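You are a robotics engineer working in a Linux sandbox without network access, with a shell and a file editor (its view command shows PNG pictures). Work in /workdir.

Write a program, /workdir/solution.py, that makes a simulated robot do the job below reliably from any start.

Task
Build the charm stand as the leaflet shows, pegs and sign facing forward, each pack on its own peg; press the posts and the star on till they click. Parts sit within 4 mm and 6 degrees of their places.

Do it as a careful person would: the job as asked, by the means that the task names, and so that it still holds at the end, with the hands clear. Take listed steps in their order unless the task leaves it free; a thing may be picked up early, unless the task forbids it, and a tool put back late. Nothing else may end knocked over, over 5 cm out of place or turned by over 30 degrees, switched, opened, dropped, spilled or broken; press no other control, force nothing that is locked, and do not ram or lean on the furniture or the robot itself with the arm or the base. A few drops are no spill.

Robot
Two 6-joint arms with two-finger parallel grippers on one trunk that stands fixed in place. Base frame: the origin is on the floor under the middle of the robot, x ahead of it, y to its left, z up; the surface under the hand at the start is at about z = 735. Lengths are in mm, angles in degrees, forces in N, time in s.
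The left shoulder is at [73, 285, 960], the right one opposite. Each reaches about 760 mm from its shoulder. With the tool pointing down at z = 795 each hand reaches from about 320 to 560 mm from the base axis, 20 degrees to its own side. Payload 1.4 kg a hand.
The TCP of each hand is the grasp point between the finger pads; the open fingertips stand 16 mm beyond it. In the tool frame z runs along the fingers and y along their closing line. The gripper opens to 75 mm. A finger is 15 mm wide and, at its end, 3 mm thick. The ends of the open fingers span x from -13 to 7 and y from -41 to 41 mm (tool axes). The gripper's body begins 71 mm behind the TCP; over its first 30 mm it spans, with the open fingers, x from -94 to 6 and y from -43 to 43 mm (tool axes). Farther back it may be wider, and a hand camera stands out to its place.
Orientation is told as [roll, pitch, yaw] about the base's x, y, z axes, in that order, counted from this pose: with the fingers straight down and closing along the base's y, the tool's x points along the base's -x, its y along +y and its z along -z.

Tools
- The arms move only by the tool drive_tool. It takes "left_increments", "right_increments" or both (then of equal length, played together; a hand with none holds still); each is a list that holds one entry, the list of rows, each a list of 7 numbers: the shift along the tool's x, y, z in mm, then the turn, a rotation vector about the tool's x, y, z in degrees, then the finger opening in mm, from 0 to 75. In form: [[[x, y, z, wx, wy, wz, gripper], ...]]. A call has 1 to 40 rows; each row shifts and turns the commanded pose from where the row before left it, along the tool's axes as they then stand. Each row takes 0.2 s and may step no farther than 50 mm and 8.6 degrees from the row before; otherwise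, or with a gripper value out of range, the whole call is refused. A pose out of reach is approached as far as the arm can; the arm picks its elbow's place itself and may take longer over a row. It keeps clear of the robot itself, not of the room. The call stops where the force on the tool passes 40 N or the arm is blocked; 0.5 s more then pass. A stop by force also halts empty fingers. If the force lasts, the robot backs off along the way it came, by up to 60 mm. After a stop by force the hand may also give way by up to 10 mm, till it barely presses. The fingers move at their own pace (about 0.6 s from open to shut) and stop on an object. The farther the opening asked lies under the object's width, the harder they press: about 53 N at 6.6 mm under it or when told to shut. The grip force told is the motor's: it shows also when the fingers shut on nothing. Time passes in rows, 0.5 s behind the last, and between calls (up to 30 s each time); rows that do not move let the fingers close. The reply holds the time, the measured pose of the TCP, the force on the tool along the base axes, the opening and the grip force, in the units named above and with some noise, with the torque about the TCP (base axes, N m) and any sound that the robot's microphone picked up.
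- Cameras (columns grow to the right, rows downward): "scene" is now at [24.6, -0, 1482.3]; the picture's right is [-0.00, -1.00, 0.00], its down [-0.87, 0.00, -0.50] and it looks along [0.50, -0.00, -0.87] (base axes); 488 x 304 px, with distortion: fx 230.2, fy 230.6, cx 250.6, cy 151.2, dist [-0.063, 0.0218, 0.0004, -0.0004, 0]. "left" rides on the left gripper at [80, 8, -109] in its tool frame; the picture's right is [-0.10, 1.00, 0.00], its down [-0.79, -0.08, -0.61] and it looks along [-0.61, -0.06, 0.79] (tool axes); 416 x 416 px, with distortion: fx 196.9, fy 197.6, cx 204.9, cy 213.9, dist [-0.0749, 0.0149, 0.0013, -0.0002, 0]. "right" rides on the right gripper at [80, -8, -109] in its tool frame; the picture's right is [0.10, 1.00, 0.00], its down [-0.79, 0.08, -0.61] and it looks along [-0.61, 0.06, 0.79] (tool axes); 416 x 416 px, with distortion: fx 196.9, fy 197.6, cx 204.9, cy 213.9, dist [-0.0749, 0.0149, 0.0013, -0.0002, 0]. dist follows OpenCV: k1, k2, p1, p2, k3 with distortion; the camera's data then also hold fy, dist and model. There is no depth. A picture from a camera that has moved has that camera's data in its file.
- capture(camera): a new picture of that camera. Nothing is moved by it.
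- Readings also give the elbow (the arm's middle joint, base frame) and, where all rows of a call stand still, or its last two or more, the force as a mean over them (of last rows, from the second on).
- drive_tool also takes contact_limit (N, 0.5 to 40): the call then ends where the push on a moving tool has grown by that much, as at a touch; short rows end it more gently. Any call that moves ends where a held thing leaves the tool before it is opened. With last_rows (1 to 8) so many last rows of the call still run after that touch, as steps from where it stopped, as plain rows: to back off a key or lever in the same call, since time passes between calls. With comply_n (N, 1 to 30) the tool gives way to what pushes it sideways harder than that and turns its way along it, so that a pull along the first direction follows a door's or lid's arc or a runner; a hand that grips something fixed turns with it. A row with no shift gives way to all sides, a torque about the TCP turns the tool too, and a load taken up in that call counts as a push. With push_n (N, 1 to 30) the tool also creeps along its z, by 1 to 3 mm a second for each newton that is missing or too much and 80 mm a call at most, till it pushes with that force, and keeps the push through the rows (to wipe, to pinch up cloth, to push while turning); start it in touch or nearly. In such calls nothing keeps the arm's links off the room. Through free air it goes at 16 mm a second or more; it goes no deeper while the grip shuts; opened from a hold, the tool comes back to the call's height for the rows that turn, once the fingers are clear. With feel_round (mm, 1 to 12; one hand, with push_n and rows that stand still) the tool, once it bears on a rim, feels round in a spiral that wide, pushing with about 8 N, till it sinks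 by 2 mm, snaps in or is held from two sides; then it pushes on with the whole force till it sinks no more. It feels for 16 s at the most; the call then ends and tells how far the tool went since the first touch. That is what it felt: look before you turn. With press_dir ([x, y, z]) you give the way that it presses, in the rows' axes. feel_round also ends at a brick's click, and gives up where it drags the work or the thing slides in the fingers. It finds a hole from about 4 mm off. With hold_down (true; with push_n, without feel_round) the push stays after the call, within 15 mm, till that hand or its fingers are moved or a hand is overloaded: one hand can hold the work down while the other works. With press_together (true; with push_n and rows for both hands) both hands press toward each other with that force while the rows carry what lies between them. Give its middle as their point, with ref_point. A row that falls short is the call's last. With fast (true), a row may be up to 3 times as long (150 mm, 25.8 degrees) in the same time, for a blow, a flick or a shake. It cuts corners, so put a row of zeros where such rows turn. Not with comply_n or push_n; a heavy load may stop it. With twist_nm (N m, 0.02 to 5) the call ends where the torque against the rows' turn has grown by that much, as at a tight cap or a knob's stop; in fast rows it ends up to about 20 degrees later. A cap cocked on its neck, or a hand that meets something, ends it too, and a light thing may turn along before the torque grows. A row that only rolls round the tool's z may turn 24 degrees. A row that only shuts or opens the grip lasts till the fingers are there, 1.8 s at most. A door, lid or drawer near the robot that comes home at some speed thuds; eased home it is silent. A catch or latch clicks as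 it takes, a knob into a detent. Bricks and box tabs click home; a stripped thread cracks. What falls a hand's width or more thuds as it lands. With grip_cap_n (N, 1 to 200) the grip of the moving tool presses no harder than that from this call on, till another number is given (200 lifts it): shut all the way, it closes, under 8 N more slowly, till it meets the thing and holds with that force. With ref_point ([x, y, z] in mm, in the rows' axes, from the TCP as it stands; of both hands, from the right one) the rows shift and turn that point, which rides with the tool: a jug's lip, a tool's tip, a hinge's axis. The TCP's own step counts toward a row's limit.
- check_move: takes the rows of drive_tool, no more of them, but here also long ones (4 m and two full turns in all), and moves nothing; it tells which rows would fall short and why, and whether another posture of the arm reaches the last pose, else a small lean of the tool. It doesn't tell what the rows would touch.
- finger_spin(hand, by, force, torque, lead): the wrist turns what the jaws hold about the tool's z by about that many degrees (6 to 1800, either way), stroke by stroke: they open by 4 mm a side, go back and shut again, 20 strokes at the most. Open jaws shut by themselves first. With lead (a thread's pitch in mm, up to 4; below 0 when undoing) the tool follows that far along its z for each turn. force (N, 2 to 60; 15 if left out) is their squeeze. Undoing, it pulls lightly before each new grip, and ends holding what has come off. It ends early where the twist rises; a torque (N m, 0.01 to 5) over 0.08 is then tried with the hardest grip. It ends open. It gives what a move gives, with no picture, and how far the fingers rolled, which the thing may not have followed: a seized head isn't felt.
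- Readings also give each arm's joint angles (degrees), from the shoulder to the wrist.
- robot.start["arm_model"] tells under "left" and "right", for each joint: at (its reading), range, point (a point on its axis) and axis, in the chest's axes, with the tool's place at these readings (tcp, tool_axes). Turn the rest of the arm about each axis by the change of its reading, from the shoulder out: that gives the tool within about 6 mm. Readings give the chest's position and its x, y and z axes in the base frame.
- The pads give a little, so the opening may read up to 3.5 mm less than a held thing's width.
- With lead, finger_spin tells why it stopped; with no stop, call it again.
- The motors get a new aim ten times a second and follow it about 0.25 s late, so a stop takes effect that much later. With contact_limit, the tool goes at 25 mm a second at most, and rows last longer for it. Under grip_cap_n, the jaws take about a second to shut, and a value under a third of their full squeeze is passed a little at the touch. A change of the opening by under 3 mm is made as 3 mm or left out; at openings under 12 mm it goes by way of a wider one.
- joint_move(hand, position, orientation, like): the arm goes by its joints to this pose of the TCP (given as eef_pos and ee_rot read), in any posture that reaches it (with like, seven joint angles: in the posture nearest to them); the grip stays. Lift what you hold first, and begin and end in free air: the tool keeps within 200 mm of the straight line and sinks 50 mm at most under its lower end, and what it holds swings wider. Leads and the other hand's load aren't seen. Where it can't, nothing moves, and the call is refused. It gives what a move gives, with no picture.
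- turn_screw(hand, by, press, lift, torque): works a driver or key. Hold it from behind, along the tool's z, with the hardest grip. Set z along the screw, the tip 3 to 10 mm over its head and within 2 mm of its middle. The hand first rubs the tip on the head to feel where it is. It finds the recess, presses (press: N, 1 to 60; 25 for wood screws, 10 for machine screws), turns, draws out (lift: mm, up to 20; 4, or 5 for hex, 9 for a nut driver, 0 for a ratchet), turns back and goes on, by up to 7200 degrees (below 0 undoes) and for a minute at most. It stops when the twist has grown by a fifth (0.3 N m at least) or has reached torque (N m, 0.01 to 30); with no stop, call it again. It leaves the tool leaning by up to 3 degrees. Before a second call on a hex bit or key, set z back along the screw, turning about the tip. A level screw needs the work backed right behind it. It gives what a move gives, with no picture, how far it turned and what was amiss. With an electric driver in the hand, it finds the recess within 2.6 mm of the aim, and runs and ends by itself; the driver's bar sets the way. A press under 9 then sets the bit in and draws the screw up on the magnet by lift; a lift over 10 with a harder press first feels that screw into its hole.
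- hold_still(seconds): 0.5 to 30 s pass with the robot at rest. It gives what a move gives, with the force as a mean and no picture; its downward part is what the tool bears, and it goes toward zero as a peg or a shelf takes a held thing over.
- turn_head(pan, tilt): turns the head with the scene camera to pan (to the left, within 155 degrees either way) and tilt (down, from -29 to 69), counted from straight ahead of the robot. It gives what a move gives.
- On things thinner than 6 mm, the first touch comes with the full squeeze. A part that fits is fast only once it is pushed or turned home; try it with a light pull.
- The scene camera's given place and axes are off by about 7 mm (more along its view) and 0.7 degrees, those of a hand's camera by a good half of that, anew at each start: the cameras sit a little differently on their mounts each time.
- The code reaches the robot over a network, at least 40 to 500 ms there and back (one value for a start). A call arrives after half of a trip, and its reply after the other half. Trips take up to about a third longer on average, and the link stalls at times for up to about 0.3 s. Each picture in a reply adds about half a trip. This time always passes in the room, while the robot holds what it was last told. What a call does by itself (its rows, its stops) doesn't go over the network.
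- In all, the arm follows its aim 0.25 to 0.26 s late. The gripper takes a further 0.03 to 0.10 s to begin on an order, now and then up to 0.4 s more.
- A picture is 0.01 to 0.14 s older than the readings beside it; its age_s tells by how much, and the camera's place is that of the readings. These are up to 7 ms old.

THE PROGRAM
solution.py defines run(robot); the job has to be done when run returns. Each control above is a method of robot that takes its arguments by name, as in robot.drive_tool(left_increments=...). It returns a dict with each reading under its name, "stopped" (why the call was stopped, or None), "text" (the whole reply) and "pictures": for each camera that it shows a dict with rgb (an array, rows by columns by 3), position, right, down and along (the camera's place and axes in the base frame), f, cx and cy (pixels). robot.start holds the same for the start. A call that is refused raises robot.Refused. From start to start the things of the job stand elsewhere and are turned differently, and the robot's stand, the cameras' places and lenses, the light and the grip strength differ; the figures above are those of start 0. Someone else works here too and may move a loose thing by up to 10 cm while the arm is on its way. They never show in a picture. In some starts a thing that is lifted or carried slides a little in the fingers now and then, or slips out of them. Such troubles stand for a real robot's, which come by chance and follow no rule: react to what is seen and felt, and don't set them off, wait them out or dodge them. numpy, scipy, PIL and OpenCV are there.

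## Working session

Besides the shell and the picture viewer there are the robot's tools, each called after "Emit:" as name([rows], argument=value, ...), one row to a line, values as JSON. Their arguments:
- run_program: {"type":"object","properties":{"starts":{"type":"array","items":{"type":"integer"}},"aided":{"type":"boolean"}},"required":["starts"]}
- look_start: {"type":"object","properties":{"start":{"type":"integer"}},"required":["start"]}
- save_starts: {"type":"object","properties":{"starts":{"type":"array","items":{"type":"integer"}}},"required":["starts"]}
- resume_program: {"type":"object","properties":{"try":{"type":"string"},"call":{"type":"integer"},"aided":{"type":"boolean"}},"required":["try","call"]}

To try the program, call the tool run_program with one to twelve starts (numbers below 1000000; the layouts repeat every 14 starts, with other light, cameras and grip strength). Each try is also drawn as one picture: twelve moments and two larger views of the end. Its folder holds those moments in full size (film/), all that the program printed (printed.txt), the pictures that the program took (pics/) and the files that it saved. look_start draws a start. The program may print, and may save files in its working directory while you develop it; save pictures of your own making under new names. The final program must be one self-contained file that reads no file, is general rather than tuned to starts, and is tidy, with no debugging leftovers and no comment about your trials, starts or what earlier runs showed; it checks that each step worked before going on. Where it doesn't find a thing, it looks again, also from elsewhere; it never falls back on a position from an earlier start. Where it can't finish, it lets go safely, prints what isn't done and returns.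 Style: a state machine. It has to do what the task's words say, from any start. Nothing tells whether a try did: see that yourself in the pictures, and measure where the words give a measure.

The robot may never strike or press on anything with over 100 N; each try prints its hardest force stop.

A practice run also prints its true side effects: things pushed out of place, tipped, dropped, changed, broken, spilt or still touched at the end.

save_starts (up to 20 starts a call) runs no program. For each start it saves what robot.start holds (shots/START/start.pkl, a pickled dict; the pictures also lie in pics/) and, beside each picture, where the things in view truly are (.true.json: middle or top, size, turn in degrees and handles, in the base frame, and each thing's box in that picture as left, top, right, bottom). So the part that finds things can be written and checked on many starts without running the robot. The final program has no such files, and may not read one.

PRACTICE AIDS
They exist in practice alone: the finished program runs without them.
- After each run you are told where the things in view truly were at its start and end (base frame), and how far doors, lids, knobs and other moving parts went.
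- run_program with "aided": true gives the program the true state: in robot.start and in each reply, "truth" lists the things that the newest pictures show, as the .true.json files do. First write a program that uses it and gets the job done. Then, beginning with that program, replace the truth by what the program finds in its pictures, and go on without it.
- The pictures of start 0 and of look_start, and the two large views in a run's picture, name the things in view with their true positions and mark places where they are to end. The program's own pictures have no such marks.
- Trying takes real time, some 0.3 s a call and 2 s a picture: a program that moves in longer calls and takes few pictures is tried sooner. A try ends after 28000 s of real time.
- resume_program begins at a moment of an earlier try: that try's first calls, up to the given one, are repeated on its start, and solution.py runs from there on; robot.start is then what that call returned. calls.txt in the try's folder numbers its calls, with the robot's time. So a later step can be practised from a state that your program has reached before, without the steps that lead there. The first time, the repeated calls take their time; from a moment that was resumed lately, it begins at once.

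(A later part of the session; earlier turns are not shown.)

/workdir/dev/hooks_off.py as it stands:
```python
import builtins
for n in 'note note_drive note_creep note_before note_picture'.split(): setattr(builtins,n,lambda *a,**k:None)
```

```bash
cd /workdir && cat src/c_belief.py
```

```text
from b_vision import *  # dev


# ---------------------------------------------------------------- belief

DEBUG = False  # dev
# Standard deviations of what makes an arm's true pose differ from its readings.
ARM_DOUBTS = {'offset': [0.5, 0.7, 1.3, 3.5, 1.5, 2.5],             # joint zeros
              'wander': [0.05, 0.05, 0.07, 0.15, 0.15, 0.15],       # what changes from posture to posture
              'flex': [0.01, 0.06, 0.08, 0.3, 1.0, 0.01],           # degrees per N m
              'slack': [0.25],                                      # roll, by the side that the weight pulls to
              'base': [14, 4, 4, 0.4 * DEG, 0.8 * DEG, 0.01 * DEG],
              'mount': [2.2, 2.2, 5, 0.25 * DEG, 0.25 * DEG, 0.25 * DEG]}
USUAL_FLEX = np.array([0, 0.08, 0.05, 0.45, 0, 0])
SCENE_DOUBTS = [5, 5, 9, 0.5 * DEG, 0.5 * DEG, 0.5 * DEG]


class Part:
    """A part and what it rides on: None for the table, a hand's name, or the foot."""

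    def __init__(self, kind, colour):
        self.kind, self.colour, self.body = kind, colour, BODIES[kind]
        self.woody = colour in ('wood', 'gold')  # then its colour doesn't tell it from the foot
        self.carrier, self.local = None, None
        self.fit = None
        self.misses = self.doubts = 0
        self.seat = None
        self.fallen = False
        self.last = None  # its pose when it was lost

    def __str__(self):
        return f'{self.colour} pack' if self.kind == 'pack' else self.kind

    def plain(self, fit):
        """Whether a fit leaves no doubt. The gold star shows poorly against wood."""
        least = 0.75 if not convincing(fit) else 0.45 if self.kind == 'star' else 0.58
        return fit is not None and fit.edges > least

    def certain(self, fit):
        """Whether a near view bears out how the part lies. Each time that none did, a little less will do."""
        return self.plain(fit) and fit.edges > 0.72 - 0.1 * (self.doubts + (self.kind == 'star'))

    @property
    def loose(self):
        return self.seat is None and self.carrier not in SIDES and self.kind not in ('foot', 'leaflet')


class Belief:
    """Kalman filter over the arms' errors, the cameras' mounts and the parts' poses."""

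    def __init__(self, parts):
        self.parts, self.foot = parts, parts[0]
        doubts = {(hand, name): values for hand in SIDES for name, values in ARM_DOUBTS.items()}
        doubts['scene'] = SCENE_DOUBTS
        doubts.update({part: [1.0] * 6 for part in parts})
        ends = np.cumsum([len(values) for values in doubts.values()])
        self.slot = {key: slice(end - len(values), end) for (key, values), end in zip(doubts.items(), ends)}
        self.state = np.zeros(ends[-1])
        self.covariance = np.diag(np.concatenate(list(doubts.values())) ** 2)
        self.joints, self.opening, self.mats = {}, {}, {}
        self.random = np.random.default_rng(0)

    def __getitem__(self, key):
        return self.state[self.slot[key]]

    def known(self):
        return [part for part in self.parts if part.local is not None]

    def forget(self, part):
        part.last = self.where(part)
        part.carrier = part.local = part.seat = None

    def whole(self, part):
        """A part with all that is built on it: their list, and the body of the rigid ones among them."""
        rigid = [rider for rider in self.known() if rider.carrier is part and rider.seat and rider.kind != 'pack']
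        if not rigid:
            return [part], part.body
        return [part] + rigid, joined([(part.body, np.eye(4))] + [(rider.body, rider.local) for rider in rigid])

    # -- arms

    def bend(self, hand, joints):
        """True joint angles less their readings, with the weight's torques."""
        weight = forward(hand, joints).weight
        bend = self[hand, 'offset'] + self[hand, 'wander'] + weight * (USUAL_FLEX + self[hand, 'flex'])
        bend[:, 5] += self[hand, 'slack'] * np.tanh(weight[:, 5] / 0.05)
        return bend, weight

    def base(self, hand):
        shoulder = pose((60, 300 * SIDES[hand], 960))
        return twisted(shoulder, self[hand, 'base']) @ inv(shoulder)

    def posture(self, hand, joints):
        """Where the arm truly is at these readings."""
        true, base = forward(hand, joints + self.bend(hand, joints)[0]), self.base(hand)
        return Posture(base @ true.tool, place(base, true.points), true.axes @ base[:3, :3].T, true.weight)

    def bones(self, hand, joints):
        """The arm's bends from the shoulder to the wrist, and the motor that stands out from the wrist."""
        _, points, axes, _ = self.posture(hand, joints)
        points[:, 5] = points[:, 4] + 62 * SIDES[hand] * axes[:, 4]
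        return points

    def joints_for(self, hand, tools, rough=False):
        """The readings at which the tool truly has these poses."""
        true = inverse(hand, inv(self.base(hand)) @ tools)
        joints = true - self.bend(hand, self.joints[hand] if rough else true)[0]
        return joints if rough else true - self.bend(hand, joints)[0]

    def read(self, hand, joints, opening):
        moved = np.linalg.norm(joints - self.joints.get(hand, joints))
        self.joints[hand], self.opening[hand] = joints, opening
        if moved > 0.3:
            self.let_wander(hand, np.exp(-moved / 20))

    def let_wander(self, hand, kept):
        slot = self.slot[hand, 'wander']
        self.state[slot] *= kept
        self.covariance[slot] *= kept
        self.covariance[:, slot] *= kept
        self.covariance[slot, slot] += np.diag(np.square(ARM_DOUBTS['wander'])) * (1 - kept ** 2)

    # -- poses, each with its twist in the world per unit of the state

    def tool_slope(self, hand):
        joints = self.joints[hand]
        tool, points, axes, weight = (value[0] for value in self.posture(hand, joints))
        screws = np.c_[np.cross(points, axes), axes].T * DEG
        slope = np.zeros((6, len(self.state)))
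        slope[:, self.slot[hand, 'offset']] = slope[:, self.slot[hand, 'wander']] = screws
        slope[:, self.slot[hand, 'flex']] = screws * weight
        slope[:, self.slot[hand, 'slack']] = screws[:, 5:] * np.tanh(weight[5] / 0.05)
        slope[:, self.slot[hand, 'base']] = adjoint(pose((60, 300 * SIDES[hand], 960)))
        return tool, slope

    def slope(self, thing):
        if thing is None:
            return np.eye(4), np.zeros((6, len(self.state)))
        if thing in SIDES:
            return self.tool_slope(thing)
        carrier, slope = self.slope(thing.carrier)
        slope[:, self.slot[thing]] = adjoint(carrier @ thing.local)
        return carrier @ thing.local, slope

    def camera_slope(self, picture):
        hand = picture.camera
        carrier, slope = self.slope(hand if hand in SIDES else None)
        key, mount = ((hand, 'mount'), CAMERA_MOUNTS[hand]) if hand in SIDES else ('scene', picture.given)
        camera = twisted(carrier @ mount, self[key])
        slope[:, self.slot[key]] = adjoint(camera)
        return camera, slope

    def where(self, thing):
        if thing is None:
            return np.eye(4)
        if thing in SIDES:
            return self.posture(thing, self.joints[thing]).tool[0]
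        return self.where(thing.carrier) @ thing.local

    def middle(self, part):
        return place(self.where(part), part.body.centre)

    def relation(self, reference, thing):
        """One frame seen from another, its slope (a twist in its own axes) and its covariance."""
        slope = adjoint(inv(thing[0])) @ (thing[1] - reference[1])
        return inv(reference[0]) @ thing[0], slope, slope @ self.covariance @ slope.T + spread(0.02, 0.005)

    # -- updates

    def shift(self, change):
        self.state += change
        for part in self.known():
            part.local = twisted(part.local, self[part])
            self[part][:] = 0

    def observe(self, slope, misfit, deviations):
        cross = self.covariance @ slope.T
        gain = cross @ np.linalg.inv(slope @ cross + np.diag(np.square(deviations)))
        self.covariance -= gain @ cross.T
        self.covariance = (self.covariance + self.covariance.T) / 2
        self.shift(gain @ misfit)

    def put(self, part, carrier, local, covariance):
        """Starts a part's pose afresh."""
        slot = self.slot[part]
        part.carrier, part.local, part.misses = carrier, local, 0
        self.covariance[slot] = self.covariance[:, slot] = 0
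        self.covariance[slot, slot] = covariance

    def turn_round(self, part):
        """Takes the back of a part for its front."""
        half, slot = pose(turn=180 * Z), self.slot[part]
        part.local = part.local @ half
        self.covariance[slot] = adjoint(half) @ self.covariance[slot]
        self.covariance[:, slot] = self.covariance[:, slot] @ adjoint(half).T

    def loosen(self, part, covariance):
        self.covariance[self.slot[part], self.slot[part]] += covariance

    def hand_over(self, part, carrier):
        """Lets a part ride on something else from where it is."""
        part.local, slope, _ = self.relation(self.slope(carrier), self.slope(part))
        part.carrier = carrier
        slot = self.slot[part]
        self.covariance[slot] = slope @ self.covariance
        self.covariance[:, slot] = self.covariance @ slope.T

    def tie(self, part, reference, local, shift, turn, axes=np.eye(4)):
        """Tells the filter that a part lies at `local` on `reference`, with these deviations along `axes`."""
        now, slope, _ = self.relation(self.slope(reference), self.slope(part))
        rows = adjoint(inv(axes))
        self.observe(rows @ slope, rows @ twist_between(now, local), np.diag(spread(shift, turn)) ** 0.5)

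    # -- pictures

    def links(self, hand, radius):
        """An arm's links from the shoulder to the wrist, as a body in the world."""
        links, points = Body(), self.bones(hand, self.joints[hand])[0]
        _, upper, fore = np.diff(points[:4], axis=0)
        points = np.insert(points, 3, points[2] + 55 * unit(np.cross(fore, np.cross(upper, fore))), 0)  # the crook
            z = unit(b - a)
            x = unit(np.cross(z, (0.1, 1, 0.1)))
            links.block(circle(radius, 8), -45, np.linalg.norm(b - a) + 45, frame(x, np.cross(z, x), z, a))
        return links

    def arm_screens(self, hand, picture):
        """What an arm hides from a camera."""
        camera, gripper = picture.pose, gripper_body(hand, self.opening[hand])
        seen = inv(camera) @ self.where(hand)
        if picture.camera == hand:
            return screens(gripper, seen, 1.2)[:8]
        fingers = screens(gripper, seen, 12 if picture.camera == 'scene' else 2.5)[:6]
        return np.r_[fingers, screens(gripper, seen, 12)[6:], np.array(self.links(hand, 60).pieces) @ camera]

    def prepare(self, data, camera_name):
        picture = Picture(data)
        picture.camera = camera_name
        camera = picture.pose = self.camera_slope(picture)[0]
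        picture.arms = {hand: self.arm_screens(hand, picture) for hand in SIDES}
        if camera_name not in self.mats:
            grid = np.array(list(itertools.product(range(240, 620, 12), range(-480, 400, 12), [TABLE])))
            points = place(inv(camera), grid)
            points = points[picture.shows(points)]
            pixels = picture.project(points[~hidden(points, self.others(picture, []))]).astype(int)
            self.mats[camera_name] = np.median(picture.chroma[pixels[:, 1], pixels[:, 0]], 0)
        picture.mat = self.mats[camera_name]
        return picture

    def others(self, picture, without, body=None, near=None):
        """All that may hide a body that is seen at `near`: the arms and the other parts."""
        camera = inv(picture.pose)
        planes = list(picture.arms.values())
        for other in self.known():
            seen = camera @ self.where(other)
            if other not in without and (body is None or self.in_line(seen, other.body, near, body)):
                planes.append(screens(other.body, seen, -0.15))
        return np.concatenate(planes)

    @staticmethod
    def in_line(seen, body, other_seen, other_body):
        a, b = place(seen, body.centre), place(other_seen, other_body.centre)
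        width = sum(np.arcsin(min((radius + 15) / np.linalg.norm(centre), 1))
                    for radius, centre in ((body.radius, a), (other_body.radius, b)))
        return np.arccos(np.clip(unit(a) @ unit(b), -1, 1)) < width

    def absorb(self, picture, relate, fit):
        """Takes in a fit that was made with the prior that `relate` gives."""
        _, slope, prior = relate()
        gain = self.covariance @ slope.T @ np.linalg.inv(prior)
        self.covariance -= gain @ (prior - fit.covariance) @ gain.T
        self.covariance = (self.covariance + self.covariance.T) / 2
        for _ in range(2):
            self.shift(gain @ twist_between(relate()[0], fit.pose))
        picture.pose = self.camera_slope(picture)[0]

    def absorb_found(self, picture, part, fit):
        """Binds a part that `find` has found to the camera that saw it."""
        seen, slope, _ = self.relation(self.camera_slope(picture), self.slope(part))
        flat = adjoint(inv(pose(self.middle(part))) @ self.where(part))[:2]
        self.observe(flat @ slope, flat @ twist_between(seen, fit.pose), [1.5, 1.5])

    def fit_fingers(self, picture):
        """Finds how the camera sits on its hand, from the outline of the empty fingers."""
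        hand = picture.camera

        def relate():
            return self.relation(self.camera_slope(picture), self.slope(hand))

        seen, _, prior = relate()
        fit = fit_body(picture, gripper_body(hand, self.opening[hand]), None, seen, prior, [], self.random)
        if fit is not None and fit.edges > 0.5:
            self.absorb(picture, relate, fit)
            picture.arms[hand] = self.arm_screens(hand, picture)
        return fit

    def track(self, picture, part, jump=None):
        """Follows a part in a picture. With `jump`, it may have moved by that much since it was last seen."""
        def relate():
            return self.relation(self.camera_slope(picture), self.slope(part))

        seen, _, prior = relate()
        members, body = self.whole(part) if jump is not None else ([part], part.body)
        if not picture.shows(place(seen, body.rims[::5])).any():
            return None
        others = self.others(picture, members, body, seen)
        fit = fit_body(picture, body, part.colour, seen, prior, others, self.random)
        if part.loose and part.carrier is None and fit is not None and fit.share > 0.5 and fit.edges < 0.72:
            jump = level_doubt(part, self.where(part), 5, 18)
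        if jump is not None:
            wide = fit_body(picture, body, part.colour, seen, prior + jump, others, self.random)
            if part.plain(wide):
                moved = twist_between(seen, wide.pose)
                odd = moved @ np.linalg.solve(prior + wide.covariance, moved) > 22
                margin = max(0.02, np.linalg.norm(moved[:3]) / 160)
                if not (convincing(fit) or part.plain(fit)) or (odd and wide.edges > fit.edges + margin):
                    note('   jump', part, moved[:3], moved[3:] / DEG, fit and fit.edges, wide.edges)  # dev
                    self.loosen(part, jump)
                    fit = wide
        if (convincing(fit) or part.plain(fit)) and fit.share > 0.12:
            self.absorb(picture, relate, fit)
            if len(members) > 1:
                self.loosen(part, level_doubt(part, self.where(part), 0.5, 0.2))
                self.track(picture, part)
        return fit

    def track_all(self, picture, jumps):
        """Follows every part in view: the stand first, then the large and near ones."""
        def prominence(part):
            size = part.body.radius / np.linalg.norm(self.middle(part) - picture.pose[:3, 3])
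            return part.kind == 'foot', part not in jumps, size

        for part in sorted(self.known(), key=prominence, reverse=True):
            part.fit = None if part.kind == 'leaflet' else self.track(picture, part, jumps.get(part))

    def besides(self, part):
        return [other for other in self.known() if part not in (other, other.carrier)]

    def guesses(self, picture, part, rests, inside, most, taken):
        """Rough poses of a part wherever `inside` allows."""
        def open_to_view(points):
            keep = inside(points)
            keep[keep] = ~hidden(place(inv(picture.pose), points[keep]), np.concatenate(list(picture.arms.values())))
            return keep

        return rough_places(picture, self.whole(part)[1], part.colour, rests, taken, open_to_view, most)

    def taken(self, picture, part, with_foot):
        """A mask of the pixels that the other parts take up."""
        return picture.covered((other.body, self.where(other)) for other in self.besides(part)
                               if with_foot or other is not self.foot)

    def fit_at(self, picture, part, at, covariance):
        """Fits a part, with all that is built on it, near a pose in the world."""
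        body, seen = self.whole(part)[1], inv(picture.pose) @ at
        others = self.others(picture, set(self.parts) - set(self.besides(part)), body, seen)
        return fit_body(picture, body, part.colour, seen, covariance, others, self.random)

    def clashes(self, part, at, depth=6):
        return part.kind != 'leaflet' and any(overlap(part.body, at, other.body, self.where(other)) > depth
                                              for other in self.besides(part))

    def doubled(self, part):
        """Whether a part on the table has been mistaken for another one there that looks the same."""
        twins = [other for other in self.besides(part) if str(other) == str(part) and other.carrier is None]
        return part.carrier is None and any(overlap(part.body, part.local, twin.body, twin.local) > 6 for twin in twins)

    def find(self, picture, part, yaws, inside):
        """Looks for a part that stands on the table; returns the best fit and its pose in the world."""
        def worth(fit):
            return merit(fit) - (0.25 * (1 - fit.share) if fit else 0)

        best = None, None
        for rough in self.guesses(picture, part, [(np.eye(4), yaws)], inside, 10, self.taken(picture, part, True)):
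            if not self.clashes(part, rough):
                fit = self.fit_at(picture, part, rough, level_doubt(part, rough, 3, 6, 1.5))
                if fit is not None and fit.share > 0.35 and worth(fit) > worth(best[0]):
                    at = level(part.body, picture.pose @ fit.pose, rough)
                    best = best if self.clashes(part, at, 3) else (fit, at)
        return best

    def leads(self, picture, part, inside, leaning):
        """Poses and covariances in which one picture may show a part: flat on the table or the foot, or leaning."""
        def over_foot(points):
            below = place(inv(self.where(self.foot)), points) * (1, 1, 0)
            return inside(points) & (self.foot.body.distance(below) < 20)

        flats, leans = ways_to_lie(part.kind)
        searches = [(leans, FOOT_TOP, inside)] if leaning else [(flats, 0, inside), (flats, FOOT_TOP, over_foot)]
        leads = []
        for rests, height, region in searches[:1 if self.foot.local is None else 2]:
            raised = [(pose(height * Z) @ rest, yaws) for rest, yaws in rests]
            taken = self.taken(picture, part, part.woody and region is inside)
            for at in self.guesses(picture, part, raised, region, 14 if leaning else 11, taken):
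                covariance = level_doubt(part, at, 3, 6, 1.5) + spread(0.1, 1.5)
                if leaning:
                    centre = place(at, part.body.centre)
                    sight = unit(centre - picture.pose[:3, 3])
                    aside = unit(np.cross(sight, Z))
                    axes = frame(aside, np.cross(sight, aside), sight, centre)
                    covariance = doubt_along(inv(at) @ axes, (3, 3, 16), 9)
                for _ in range(1 + leaning):
                    fit = self.fit_at(picture, part, at, covariance)
                    at = picture.pose @ fit.pose if fit else at
                if fit and fit.edges > 0.45:
                    leads.append((at, 4 * fit.covariance + spread(0.7, 1)))
        return leads

    def locate(self, part, pictures, leads, seats=()):
        """The pose from among the leads and the part's seats that all pictures agree on best, with its fits."""
        def seated(at):
            return any(apart(at, seat)[0] < 20 and at[2, 2] > 0.97 for seat in seats)

        found = []
        for at, covariance in leads + [(seat, spread((1.5, 1.5, 4), 2)) for seat in seats]:
            fits = {}
            for picture in pictures * 2:
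                fit = fits[picture] = self.fit_at(picture, part, at, covariance)
                if fit and fit.edges > 0.45:
                    at, covariance = picture.pose @ fit.pose, fit.covariance + spread(0.4, 0.4)
            if seated(at) or place(at, part.body.rims)[:, 2].min() > TABLE - 8 and not self.clashes(part, at):
                found.append((at, [fit for fit in fits.values() if fit]))
        if not found:
            return None, []
        worth = np.array([sum(fit.share ** 0.5 * (fit.edges - 0.45) for fit in fits) for _, fits in found], float)
        worth += [0.4 if seated(at) else likeliness(part, at) for at, _ in found]
        for picture in pictures:
            taken = self.taken(picture, part, part.woody)
            shown = picture.patches(part.colour, taken)
            masks = [picture.covered([(part.body, at)]) for at, _ in found]
            gains = [(shown & mask).sum() - (~shown & ~taken & mask).sum() / 2 for mask in masks]
            worth += np.array(gains) / (np.mean([mask.sum() for mask in masks]) + 50)
        for i in np.argsort(-worth)[:6 * DEBUG]: note('   lead', place(found[i][0], part.body.centre), found[i][0][2, :3], worth[i], *[(fit.edges, fit.colour, fit.share) for fit in found[i][1]])  # dev
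        return found[worth.argmax()]


def ways_to_lie(kind):
    """Poses in which a part may lie flat, and others in which it may lean, each with the yaws to try."""
    body, leans = BODIES[kind], []
    for index in range(64 if kind in TOPPLES else 0):
        height = 1 - (index + 0.5) / 32
        up = turns_about(Z, [137.5 * index])[0] @ (np.sqrt(1 - height ** 2), 0, height)
        repeated = up[2 if kind == 'rail' else 0] < 0 or up[1] < 0 and kind == 'post'
        if not repeated and abs(up[1]) * body.radius < 45:
            leans.append(unit(np.cross(up, Z)) * np.arccos(height) / DEG)
    yaws = range(0, 360, 8 if body.radius > 100 else 12)
    return [[(body.resting(turn), yaws) for turn in turns] for turns in ([0 * Z, *TOPPLES.get(kind, [])], leans)]


def likeliness(part, at):
    """A bonus for resting on a face, on the table or as high as the foot, and upright unless the part has fallen."""
    lowest = place(at, part.body.rims)[:, 2].min() - TABLE
    tilt = np.arccos(min(abs(at[2, :3]).max(), 1)) / DEG
    if tilt > 15 or min(abs(lowest), abs(lowest - FOOT_TOP)) > 5:
        return 0
    return 0.25 + 0.15 * np.exp(-(tilt / 5) ** 2) + 0.2 * (at[2, 2] > 0.9 and not part.fallen)


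def doubt_along(axes, shift, turn):
    """Covariance of a twist from its deviations along and about other axes."""
    return adjoint(axes) @ spread(shift, turn) @ adjoint(axes).T


def level_doubt(part, at, shift, turn, height=0.1):
    """Covariance of a twist of a part that slides and turns on the table."""
    return doubt_along(inv(at) @ pose(place(at, part.body.centre)), (shift, shift, height), (0.05, 0.05, turn))


def level(body, at, rest):
    """The pose `rest`, slid and turned on the table to agree with `at`."""
    centre, wanted = place(rest, body.centre), place(at, body.centre)
    return pose((*wanted[:2], centre[2]), yaw_of(at @ inv(rest)) * Z) @ pose(-centre) @ rest


def gap(body, poses, other, other_pose, beyond=40.0):
    """The least distance between a body, at any of its poses, and another body; `beyond` at the most."""
    relative = inv(other_pose) @ np.reshape(poses, (-1, 4, 4))
    relative = relative[other.distance(place(relative, body.centre)) < body.radius + beyond]
    least = beyond
    for a, b, poses in ((body, other, relative), (other, body, inv(relative))):
        points = place(poses, a.rims).reshape(-1, 3)
        points = points[((points > b.rims.min(0) - least) & (points < b.rims.max(0) + least)).all(1)]
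        if len(points):
            least = min(least, b.distance(points).min())
    return least


def overlap(body, at, other, other_pose):
    """How deep two bodies would stand in each other."""
    inner = other.distance(place(inv(other_pose) @ at, body.spots)).min()
    return -min(gap(body, at, other, other_pose, 0), inner)
```

```bash
cd /workdir && cat src/b_vision.py
```

```text
from a_base import *  # dev


# ---------------------------------------------------------------- pictures

# Each colour is a stretch in (log red/green, log blue/green), counted from the mat's colour.
COLOURS = {'mat': [(0.03, -0.04), (-0.08, 0.1)], 'white': [(0.11, -0.14), (0.15, -0.19)],
           'wood': [(0.23, -0.33), (0.42, -0.66)], 'gold': [(0.24, -0.48), (0.36, -1.0)],
           'yellow': [(0.28, -0.65), (0.42, -2.0)], 'red': [(0.85, 0.02), (1.9, 0.2)],
           'pink': [(0.32, -0.03), (0.75, 0.08)], 'purple': [(0.22, 0.2), (0.55, 0.65)],
           'blue': [(-0.24, 0.26), (-0.9, 0.65)], 'teal': [(-0.25, -0.13), (-1.0, -0.14)],
           'green': [(-0.14, -0.33), (-0.7, -0.8)]}
DIRECTIONS = 12

Marks = namedtuple('Marks', 'points along edge weight spots share')
Fit = namedtuple('Fit', 'pose covariance edges colour share')


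class Picture:
    """One camera picture, with its lens and the maps that models are scored on."""

    def __init__(self, data):
        self.focal = np.array([data['f'], data.get('fy', data['f'])])
        self.middle = np.array([data['cx'], data['cy']])
        self.lens = np.array(data['dist'], float)
        u, _, v = np.linalg.svd(np.array([data['right'], data['down'], data['along']]).T)
        self.given = frame(*(u @ v).T, data['position'])
        rgb = np.asarray(data['rgb'], np.float32)
        self.size = np.array(rgb.shape[1::-1])
        self.light = 255 * (rgb / 255) ** 2.2
        self.log = np.log(rgb + 10)
        self.chroma = cv2.GaussianBlur(self.log[..., [0, 2]] - self.log[..., [1]], (0, 0), 0.6)
        self.camera = self.pose = self.arms = self.mat = None  # the belief fills these in
        self.maps = {}

    def project(self, points):
        depth = np.maximum(points[..., 2], 1e-3)
        x, y = points[..., 0] / depth, points[..., 1] / depth
        r2 = np.minimum(x * x + y * y, 4)
        k1, k2, p1, p2, k3 = self.lens
        gain = 1 + r2 * (k1 + r2 * (k2 + r2 * k3))
        return np.stack([x * gain + 2 * p1 * x * y + p2 * (r2 + 2 * x * x),
                         y * gain + p1 * (r2 + 2 * y * y) + 2 * p2 * x * y], -1) * self.focal + self.middle

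    def on_plane(self, camera, pixels, z):
        """Where the pixels' rays meet the level plane at that height; far away if they don't."""
        flat = (np.asarray(pixels, float) - self.middle) / self.focal
        rays = at_height(cv2.undistortPoints(flat[:, None], np.eye(3), self.lens)[:, 0], 1) @ camera[:3, :3].T
        return camera[:3, 3] + rays * (abs(camera[2, 3] - z) / np.maximum(-rays[:, 2], 1e-3))[:, None]

    def shows(self, points):
        pixels = self.project(points)
        return (points[:, 2] > 20) & (pixels > 4).all(1) & (pixels < self.size - 5).all(1)

    def covered(self, things):
        """A mask of the pixels that bodies at their poses in the world take up."""
        mask = np.zeros(self.size[::-1], np.uint8)
        for body, at in things:
            for corners in body.corners:
                points = place(inv(self.pose) @ at, corners)
                if points[:, 2].min() > 10:
                    cv2.fillConvexPoly(mask, cv2.convexHull(np.int32(self.project(points).round())), 1)
        return mask > 0

    def lookup(self, layers, pixels, layer=0, outside=0.25):
        at = np.round(pixels).astype(int)
        inside = (at >= 0).all(-1) & (at < self.size).all(-1)
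        at = np.clip(at, 0, self.size - 1)
        return np.where(inside, layers[layer, at[..., 1], at[..., 0]], outside)

    def edge_maps(self, blur):
        """For each direction, how clearly an edge lies across it (0 to 1)."""
        if 'edges' not in self.maps:
            grey = self.log.mean(2, keepdims=True)
            smooth = cv2.GaussianBlur(0.6 * grey + 1.6 * (self.log - grey), (0, 0), 0.7)
            dx, dy = cv2.Sobel(smooth, -1, 1, 0) / 8, cv2.Sobel(smooth, -1, 0, 1) / 8
            xx, xy, yy = (dx * dx).sum(2), (dx * dy).sum(2), (dy * dy).sum(2)
            self.maps['edges'] = []
            for angle in np.arange(DIRECTIONS, dtype=np.float32) * np.float32(np.pi / DIRECTIONS):
                c, s = np.cos(angle), np.sin(angle)
                power = np.maximum(xx * c * c + 2 * xy * c * s + yy * s * s, 0)
                power *= (power / (xx + yy + 1e-9)) ** 6
                self.maps['edges'].append(power / (power + 0.035 ** 2))
        if blur not in self.maps:
            layers = np.array([cv2.GaussianBlur(layer, (0, 0), blur) for layer in self.maps['edges']])
            self.maps[blur] = np.minimum(layers * (1 + blur ** 2 / 2) ** 0.5, 1)
        return self.maps[blur]

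    def colour_map(self, colour, blur=0.5):
        """How well each pixel agrees with a colour, or with 'one or another', against the best colour (0 to 1)."""
        if 'misfits' not in self.maps:
            chroma, misfits = self.chroma - self.mat.astype(np.float32), {}
            for name, ends in COLOURS.items():
                a, b = np.float32(ends)
                t = np.clip((chroma - a) @ (b - a) / ((b - a) @ (b - a)), 0, 1)
                misfits[name] = np.linalg.norm(chroma - a - t[..., None] * (b - a), axis=2)
            least = np.min(list(misfits.values()), 0)
            self.maps['misfits'] = {name: misfit - least for name, misfit in misfits.items()}
        if (colour, blur) not in self.maps:
            misfit = np.min([self.maps['misfits'][name] for name in colour.split(' or ')], 0)
            self.maps[colour, blur] = cv2.GaussianBlur(np.exp(-(misfit / 0.09) ** 2), (0, 0), blur)[None]
        return self.maps[colour, blur]

    def patches(self, colour, taken):
        """A mask of where a colour shows outside the mask `taken`, with labels and other small gaps filled."""
        shown = (self.colour_map(colour, 1.0)[0] > 0.45) & ~taken
        return (cv2.morphologyEx(np.uint8(shown), cv2.MORPH_CLOSE, np.ones((9, 9))) > 0) & ~taken

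    def nearest_edges(self, pixels, normals, reach):
        """Offset along each normal to the edge found there, and that edge's contrast."""
        steps = np.arange(-reach - 1, reach + 1.01, 0.5)
        profile = 0
        for aside in (-1, 0, 1):
            at = (pixels + aside * normals[:, ::-1] * (-1, 1))[:, None] + normals[:, None] * steps[:, None]
            profile = profile + cv2.remap(self.light, np.float32(at), None, cv2.INTER_CUBIC,
                                          borderMode=cv2.BORDER_REPLICATE) / 3
        slope = np.linalg.norm(profile[:, 3:] - profile[:, :-3], axis=2) / 1.5
        slope = slope / np.sqrt(np.maximum(profile.mean((1, 2)), 8) / 60)[:, None]
        steps = (steps[3:] + steps[:-3])[1:-1] / 2
        before, here, after = slope[:, :-2], slope[:, 1:-1], slope[:, 2:]
        merit = ((here >= before) & (here > after)) * np.minimum(here, 15) * np.exp(-0.5 * (steps / (0.6 * reach)) ** 2)
        best = np.arange(len(pixels)), merit.argmax(1)
        a, b, c = before[best], here[best], after[best]
        found = merit[best] > 0
        return found * (steps[best[1]] + 0.25 * (a - c) / np.minimum(a - 2 * b + c, -1e-6)), found * b


def screens(body, seen_from, grow=0.0):
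    """A body's pieces as planes in a camera's frame, for telling what they hide."""
    planes = body.pieces @ inv(seen_from)
    planes[..., 3] -= grow
    return planes


def hidden(points, planes):
    if not len(planes) or not len(points):
        return np.zeros(len(points), bool)
    rate = np.tensordot(points, planes[..., :3], (1, 2))
    crossing = -planes[..., 3] / np.where(abs(rate) < 1e-9, 1e-9, rate)
    enter = np.where(rate < 0, crossing, 0).max(2)
    leave = np.where(rate >= 0, crossing, 1).min(2)
    return (np.maximum(enter, 0) < np.minimum(leave, 1)).any(1)


def visible_marks(picture, body, seen, others, step):
    """Points on the body's edges, `step` pixels apart, and its spots, as far as the camera sees them."""
    a, b, normal, other_normal, rounded = np.split(body.edges, [3, 6, 9, 12], 1)
    view = inv(seen)[:3, 3] - (a + b) / 2
    facing, other_facing = (normal * view).sum(1), (other_normal * view).sum(1)
    outline = facing * other_facing < 0
    shown = np.where(rounded[:, 0] > 0, outline, np.maximum(facing, other_facing) > 0)
    length = np.linalg.norm(picture.project(place(seen, a)) - picture.project(place(seen, b)), axis=1)
    counts = np.clip(np.round(length / step), 1, 80).astype(int) * shown
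    edge = np.repeat(np.arange(len(counts)), counts)
    fraction = (np.arange(len(edge)) - np.repeat(np.cumsum(counts) - counts, counts) + 0.5) / counts[edge]
    points = a[edge] + (b - a)[edge] * fraction[:, None]
    own = ~hidden(place(seen, points), screens(body, seen, -0.15))
    points, edge = points[own], edge[own]
    weight = np.where(outline[edge], 1.0, 0.4) * np.minimum(length / np.maximum(counts, 1) / step, 1)[edge]
    spots = body.spots.reshape(-1, 3)
    every = place(seen, np.r_[points, spots])
    clear = picture.shows(every)
    clear[clear] = ~hidden(every[clear], others)
    clear, clear_spots = clear[:len(points)], clear[len(points):]
    return Marks(points[clear], unit(b - a)[edge[clear]], edge[clear], weight[clear], spots[clear_spots],
                 weight[clear].sum() / max(weight.sum(), 1e-6))


def pixel_motion(picture, seen, points):
    """Pixels of points on a body, and how they change with a twist of that body."""
    pixels = picture.project(place(seen, points))
    shift = np.stack([picture.project(place(seen, points + 0.01 * axis)) - pixels for axis in np.eye(3)], -1) / 0.01
    return pixels, np.concatenate([shift, np.cross(points[:, None], shift)], -1)


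def edge_normals(picture, seen, marks):
    along = picture.project(place(seen, marks.points + 0.1 * marks.along)) - picture.project(place(seen, marks.points))
    return unit(along)[:, ::-1] * (1, -1)


def agreement(picture, colour, marks, normals, pixels, blur):
    """Edge and colour scores for sets of pixels, which hold the edge points first and then the spots."""
    count = len(marks.points)
    direction = np.round(np.arctan2(normals[:, 1], normals[:, 0]) / np.pi * DIRECTIONS).astype(int) % DIRECTIONS
    edges = picture.lookup(picture.edge_maps(blur), pixels[..., :count, :], direction)
    edges = edges @ marks.weight / marks.weight.sum()
    if not len(marks.spots):
        return edges, np.full_like(edges, 0.5)
    return edges, picture.lookup(picture.colour_map(colour, blur), pixels[..., count:, :]).mean(-1)


def search_pose(picture, colour, marks, seen, covariance, random):
    """The best twist of the body within its uncertainty, by shrinking clouds of samples."""
    pixels, motion = pixel_motion(picture, seen, np.r_[marks.points, marks.spots])
    root = np.linalg.cholesky(covariance)
    motion = motion @ root
    doubt = np.linalg.norm(motion, axis=(1, 2)).mean()
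    if doubt < 0.8:
        return np.zeros(6)
    normals = edge_normals(picture, seen, marks)
    cloud = random.normal(size=(int(np.clip(300 * doubt, 400, 4000)), 6))
    for blur in [b for b in (4.0, 4.0, 2.5, 2.5, 1.5, 1.5, 0.7, 0.7) if b < max(doubt / 1.5, 1.6)]:
        edges, hue = agreement(picture, colour, marks, normals, pixels + np.tensordot(cloud, motion, (1, 2)), blur)
        best = cloud[np.argsort(0.003 * (cloud ** 2).sum(1) - edges - 0.4 * hue)[:30]]
        cloud = np.r_[best, np.repeat(best, 16, 0) + random.normal(size=(480, 6)) * min(0.8 * blur / doubt, 0.5)]
    return root @ best[0]


def fit_body(picture, body, colour, seen, covariance, others, random):
    """Fits a body to a picture from its expected pose in the camera's frame; None if too little shows."""
    size = picture.focal[0] * body.radius / np.linalg.norm(place(seen, body.centre))
    marks = visible_marks(picture, body, seen, others, np.clip(size / 12, 2, 8))
    if marks.weight.sum() < 6:
        return None
    twist = search_pose(picture, colour, marks, seen, covariance, random)
    prior = block_diag(np.linalg.inv(covariance), 1)
    # The seventh unknown is the body's size: blur makes it seem a little larger or smaller, as if nearer or farther.
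    swell = (place(seen, body.centre) @ seen[:3, :3]) * 0.35 / body.radius
    for reach in (3, 2, 1.5, 1.5):
        fitted = twisted(seen, twist)
        marks = visible_marks(picture, body, fitted, others, 2)
        if marks.weight.sum() < 6:
            return None
        pixels, motion = pixel_motion(picture, fitted, marks.points)
        normals = edge_normals(picture, fitted, marks)
        offsets, contrast = picture.nearest_edges(pixels, normals, reach)
        slope = np.einsum('ni,nij->nj', normals, motion)
        slope = np.c_[slope, slope[:, :3] @ swell]
        shared_error = 0.15 ** 2 + 0.2 ** 2 * (slope[:, :3] ** 2).sum(1)
        change = np.zeros(7)
        for _ in range(4):
            misfit = (offsets - slope @ change) / (reach / 4)
            weight = marks.weight ** 0.5 * contrast ** 2 / (contrast ** 2 + 36) / (1 + misfit ** 2) ** 2 / 0.4 ** 2
            if reach < 2:
                weight /= 1 + shared_error * np.bincount(marks.edge, weight)[marks.edge]
            information = prior + slope.T @ (slope * weight[:, None])
            change = np.linalg.solve(information, slope.T @ (weight * offsets) - prior[:, :6] @ twist)
        twist = twist_between(seen, twisted(fitted, change[:6]))
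    fitted = twisted(seen, twist)
    pixels = picture.project(place(fitted, np.r_[marks.points, marks.spots]))
    scores = agreement(picture, colour, marks, normals, pixels, 0.7)
    return Fit(fitted, np.linalg.inv(information)[:6, :6], *scores, marks.share)


def merit(fit):
    return -1.0 if fit is None else fit.edges + 0.4 * fit.colour


def convincing(fit):
    return fit is not None and fit.edges > 0.3 and fit.colour > 0.3 and merit(fit) > 0.6


def rough_places(picture, body, colour, rests, taken, inside, most):
    """Likely poses of a body that rests on the table in one of the given ways, best first.

    Other things, which may hide some of it, show in the mask `taken`.
    """
    camera = picture.pose
    shown = picture.patches(colour, taken)
    rows, columns = np.nonzero(shown | taken & (cv2.blur(np.float32(shown), (41, 41)) > 0.03))
    if not len(rows):
        return []
    found = []
    for rest, yaws in rests:
        middle = place(rest, body.spots.mean(0))
        cell = np.clip(body.radius / 20, 3, 10)
        seeds = picture.on_plane(camera, np.c_[columns, rows], TABLE + middle[2])
        seeds = np.unique(np.round(seeds[inside(seeds), :2] / cell), axis=0) * cell
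        tiles = np.unique(seeds // 150, axis=0, return_inverse=True)[1].ravel()
        for tile, yaw in itertools.product(np.unique(tiles), yaws):
            spots = at_height(seeds[tiles == tile], TABLE)
            centre = spots.mean(0)
            turned = pose(centre, yaw * Z) @ pose(-middle * (1, 1, 0)) @ rest
            seen = inv(camera) @ turned
            size = picture.focal[0] * body.radius / np.linalg.norm(seen[:3, 3])
            marks = visible_marks(picture, body, seen, [], max(size / 6, 2.5))
            if marks.weight.sum() < 4:
                continue
            shifts = (spots - centre) @ camera[:3, :3]
            points = place(seen, np.r_[marks.points, marks.spots, body.filling]) + shifts[:, None]
            pixels, filling = np.split(picture.project(points), [-len(body.filling)], 1)
            edges, hue = agreement(picture, colour, marks, edge_normals(picture, seen, marks), pixels, 1.5)
            spill = 1 - picture.lookup((shown | taken)[None], filling, outside=1).mean(-1)
            score = edges + 0.2 * hue + 0.5 * (picture.lookup(shown[None], filling).mean(-1) - spill)
            found += [(score[i], pose(spots[i] - centre) @ turned) for i in np.argsort(-score)[:3]]
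    found.sort(key=lambda entry: -entry[0])
    chosen = []
    for _, candidate in found[:15 * most]:
        near = [apart(*(at @ pose(body.centre) for at in (candidate, other))) for other in chosen]
        if not any(d < 6 and a < 20 for d, a in near) and sum(d < 15 for d, _ in near) < most - 6:
            chosen.append(candidate)
            if len(chosen) == most:
                break
    return chosen
```

```bash
cd /workdir && sed -n 1,60p dev/replay.py; cat tmp/t5.py | head -70; cat dev/edit.py
```

```text
"""python3 dev/replay.py run "[calls]" scale ncols [crop] [raw] -> tmp/a.png"""
import sys,glob,pickle,importlib;sys.path[:0]=['/workdir/src','/workdir/dev']
import hooks_off
from f_job import *
np.set_printoptions(precision=2,suppress=True,linewidth=200)
def rundir(n): return sorted(glob.glob('/workdir/runs/%03d_start%s'%(int(str(n).split(':')[0]),(str(n)+':*').split(':')[1])))[0]
def load(n): return pickle.load(open(rundir(n)+'/log.pkl','rb'))
def restore(s):
    parts=[Part(k,c) for k,c,*_ in s['parts']];B=Belief(parts);B.state=s['state'].copy()
    if s['cov'] is not None: B.covariance=s['cov'].copy()
    B.joints=dict(s['joints']);B.opening=dict(s['opening']);B.mats=dict(s['mats'])
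    for p,(k,c,car,loc,m,*se) in zip(parts,s['parts']): p.seat=se and se[0] and Seat(*se[0]) or None;p.carrier=parts[car] if isinstance(car,int) else car;p.local=loc;p.misses=m
    return B
def data(e):
    d=dict(e['data']);d['rgb']=cv2.imdecode(d['rgb'],1);return d
def draw(B,pic,rgb,k=3,raw=False):
    im=cv2.resize(np.ascontiguousarray(rgb[:,:,::-1]),None,fx=k,fy=k,interpolation=cv2.INTER_CUBIC);cam=B.camera_slope(pic)[0]
    for p in [] if raw else B.known():
        seen=inv(cam)@B.where(p);m=visible_marks(pic,p.body,seen,B.others(pic,[p],p.body,seen),6/k)
        for u in pic.project(place(seen,m.points)):
            x,y=np.round((u+.5)*k-.5).astype(int);d=1+(k>1.6);im[y:y+d,x:x+d]=(0,0,255) if p.kind!='pack' else (0,255,0)
    return im
def sheet(ims,nc):
    h=max(i.shape[0] for i in ims);w=max(i.shape[1] for i in ims)
    ims=[cv2.copyMakeBorder(i,0,h-i.shape[0],0,w-i.shape[1],0) for i in ims]
    while len(ims)%nc: ims.append(ims[0]*0)
    cv2.imwrite('/workdir/tmp/a.png',np.vstack([np.hstack(ims[i:i+nc]) for i in range(0,len(ims),nc)]))
if __name__=='__main__':
    L={e['call']:e for e in load(sys.argv[1]) if e['kind']=='pic'};k=float(sys.argv[3]);ims=[]
    crop=eval(sys.argv[5]) if len(sys.argv)>5 else (0,130,416,416)
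    for c in eval(sys.argv[2]):
        if c not in L: continue
        e=L[c];B=restore(e['after']);d=data(e);im=draw(B,B.prepare(d,e['camera']),d['rgb'],k,'raw' in sys.argv)
        if e['camera']!='scene': im=im[::-1,::-1]
        l,t,r,b=(np.array(crop if e['camera']!='scene' or len(sys.argv)>5 else (36,0,452,286))*k).astype(int);im=np.ascontiguousarray(im[t:b,l:r])
        cv2.putText(im,str(c),(4,18),0,.7,(0,255,255),2);ims.append(im)
    sheet(ims,int(sys.argv[4]))
"""offline test: fallen parts; python3 tmp/t5.py kinds range [diag]"""
import sys;sys.path.insert(0,'/workdir/tmp')
from t4 import *
def settle(J,p,at):
    """drop onto the foot, or lean on its edge"""
    B=J.belief;F=B.where(J.foot);slab=Body().block(rectangle(100,260),0,18).done()
    if gap(p.body,at,slab,F)>0.5 and overlap(p.body,at,slab,F)<=0: return at,'table'
    c=place(inv(F)@at,p.body.centre)
    if abs(c[0])<49 and abs(c[1])<129: return pose(18*Z)@at,'foot'
    out=np.array([np.sign(c[0]),0,0]) if abs(c[0])-50>abs(c[1])-130 else np.array([0,np.sign(c[1]),0])
    out=F[:3,:3]@out;axis=np.cross(Z,out)
    for a in range(2,60):
        cc=place(at,p.body.centre);t=pose(cc,axis*a)@pose(-cc)@at;t=pose((TABLE-place(t,p.body.rims)[:,2].min())*Z)@t
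        if gap(p.body,t,slab,F)>-0.3 and overlap(p.body,t,slab,F)<=0.3: return t,'lean%d'%a
    return None,None
def case(n,kinds):
    rng=np.random.default_rng(n);s=n%14;kind=kinds[n%len(kinds)]
    J=mkjob(s);B=J.belief
    idx=rng.choice([i for i,st in enumerate(STEPS) if st[0].kind==kind]);order=list(STEPS[idx]);rng.shuffle(order);order=[Seat(*o) for o in order]
    if kind=='post': order=list(STEPS[idx])
    k=rng.integers(len(order))
    for seat in [x for st in STEPS[:idx] for x in st]+order[:k]:
        p=next(p for p in J.parts if p.loose and takes(seat,p));B.put(p,J.foot,seat_on_foot(seat),np.eye(6));p.seat=seat
    seat=order[k];p=next(p for p in J.parts if p.loose and takes(seat,p))
    for other in order[k+1:]:
        if kind=='pack': q=next(q for q in J.parts if q.loose and takes(other,q));B.forget(q);q.kind='leaflet';J.skip=getattr(J,'skip',[])+[other]
    J.within_reach|=set(J.parts)
    rests=[np.eye(4)]+[p.body.resting(t) for t in TOPPLES[kind]]
    odds={'pack':[.05,.75,.2],'post':[.1,.9],'rail':[.6,.3,.1],'sign':[.3,.35,.35],'star':[.1,.6,.2,.1]}[kind]
    for tries in range(300):
        r=rng.choice(len(rests),p=odds);t=rng.random()
        c=t*B.where(p)[:3,3]+(1-t)*(J.goal(seat)[:3,3]+J.way(kind))+rng.normal(size=3)*25;yaw=rng.uniform(0,360) if p.body.radius<100 else rng.normal()*25
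        at=pose((c[0],c[1],TABLE),yaw*Z)@pose(-place(rests[r],p.body.centre)*(1,1,0))@rests[r]@pose(turn=Z*rng.choice(SYMMETRIES.get(kind,[0])))
        at,how=settle(J,p,at)
        if at is not None and all(gap(p.body,at,b,a)>-0.5 for b,a in J.planner.obstacles(p)) and not any(overlap(p.body,at,b,a)>0.5 for b,a in J.planner.obstacles(p)): break
    B.forget(p);p.fallen=True;J.adopt(p,at)
    return J,p,seat,'%s rest %d %s %s %d'%(kind,r,how,(c-B.where(J.foot)[:3,3])[:2],yaw)
if __name__=='__main__':
  for n in eval(sys.argv[2]):
    J,p,seat,text=case(n,sys.argv[1].split(','));B=J.belief;t0=time.time();at=B.where(p)
    near=[(str(q)[:4],int(gap(p.body,at,q.body,B.where(q),70))) for q in B.known() if q is not p and gap(p.body,at,q.body,B.where(q),70)<40]
    if 'diag' in sys.argv:
        P=J.planner;sp=J.spot_of(p);loose=[q for q in B.known() if q.loose]
        print(n,text,'way',sp.way,[(len(a),a and round(float(a[0].cost),1)) for a in (P.accesses(p,[sp._replace(obstacles=o)],6) for o in (sp.obstacles,P.obstacles(*loose),[]))],near);continue
    out=play(J,True,True,lambda J:seat in J.built or J.moves>7)
    ok=seat in J.built and not any('NOROUTE' in o for o in out)
    print(n,'OK ' if ok else 'BAD','%.0fs'%(time.time()-t0),text,len(out),*([] if ok and len(out)<4 and 'v' not in sys.argv else [near,' | '.join(o.replace('RELAY ','>') for o in out)]),flush=True)
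def sub(f,a,b,n=1):
    f='/workdir/src/'+f+'.py' if '/' not in f else f
    s=open(f).read(); assert s.count(a)>=1,(f,a[:60]); assert n!=1 or s.count(a)==1,(f,a[:60],s.count(a)); open(f,'w').write(s.replace(a,b))
def between(f,a,b,new):
    f='/workdir/src/'+f+'.py' if '/' not in f else f
    s=open(f).read(); assert s.count(a)==1,(a,s.count(a)); i=s.index(a); j=s.index(b,i+1); open(f,'w').write(s[:i]+new+s[j:])
```

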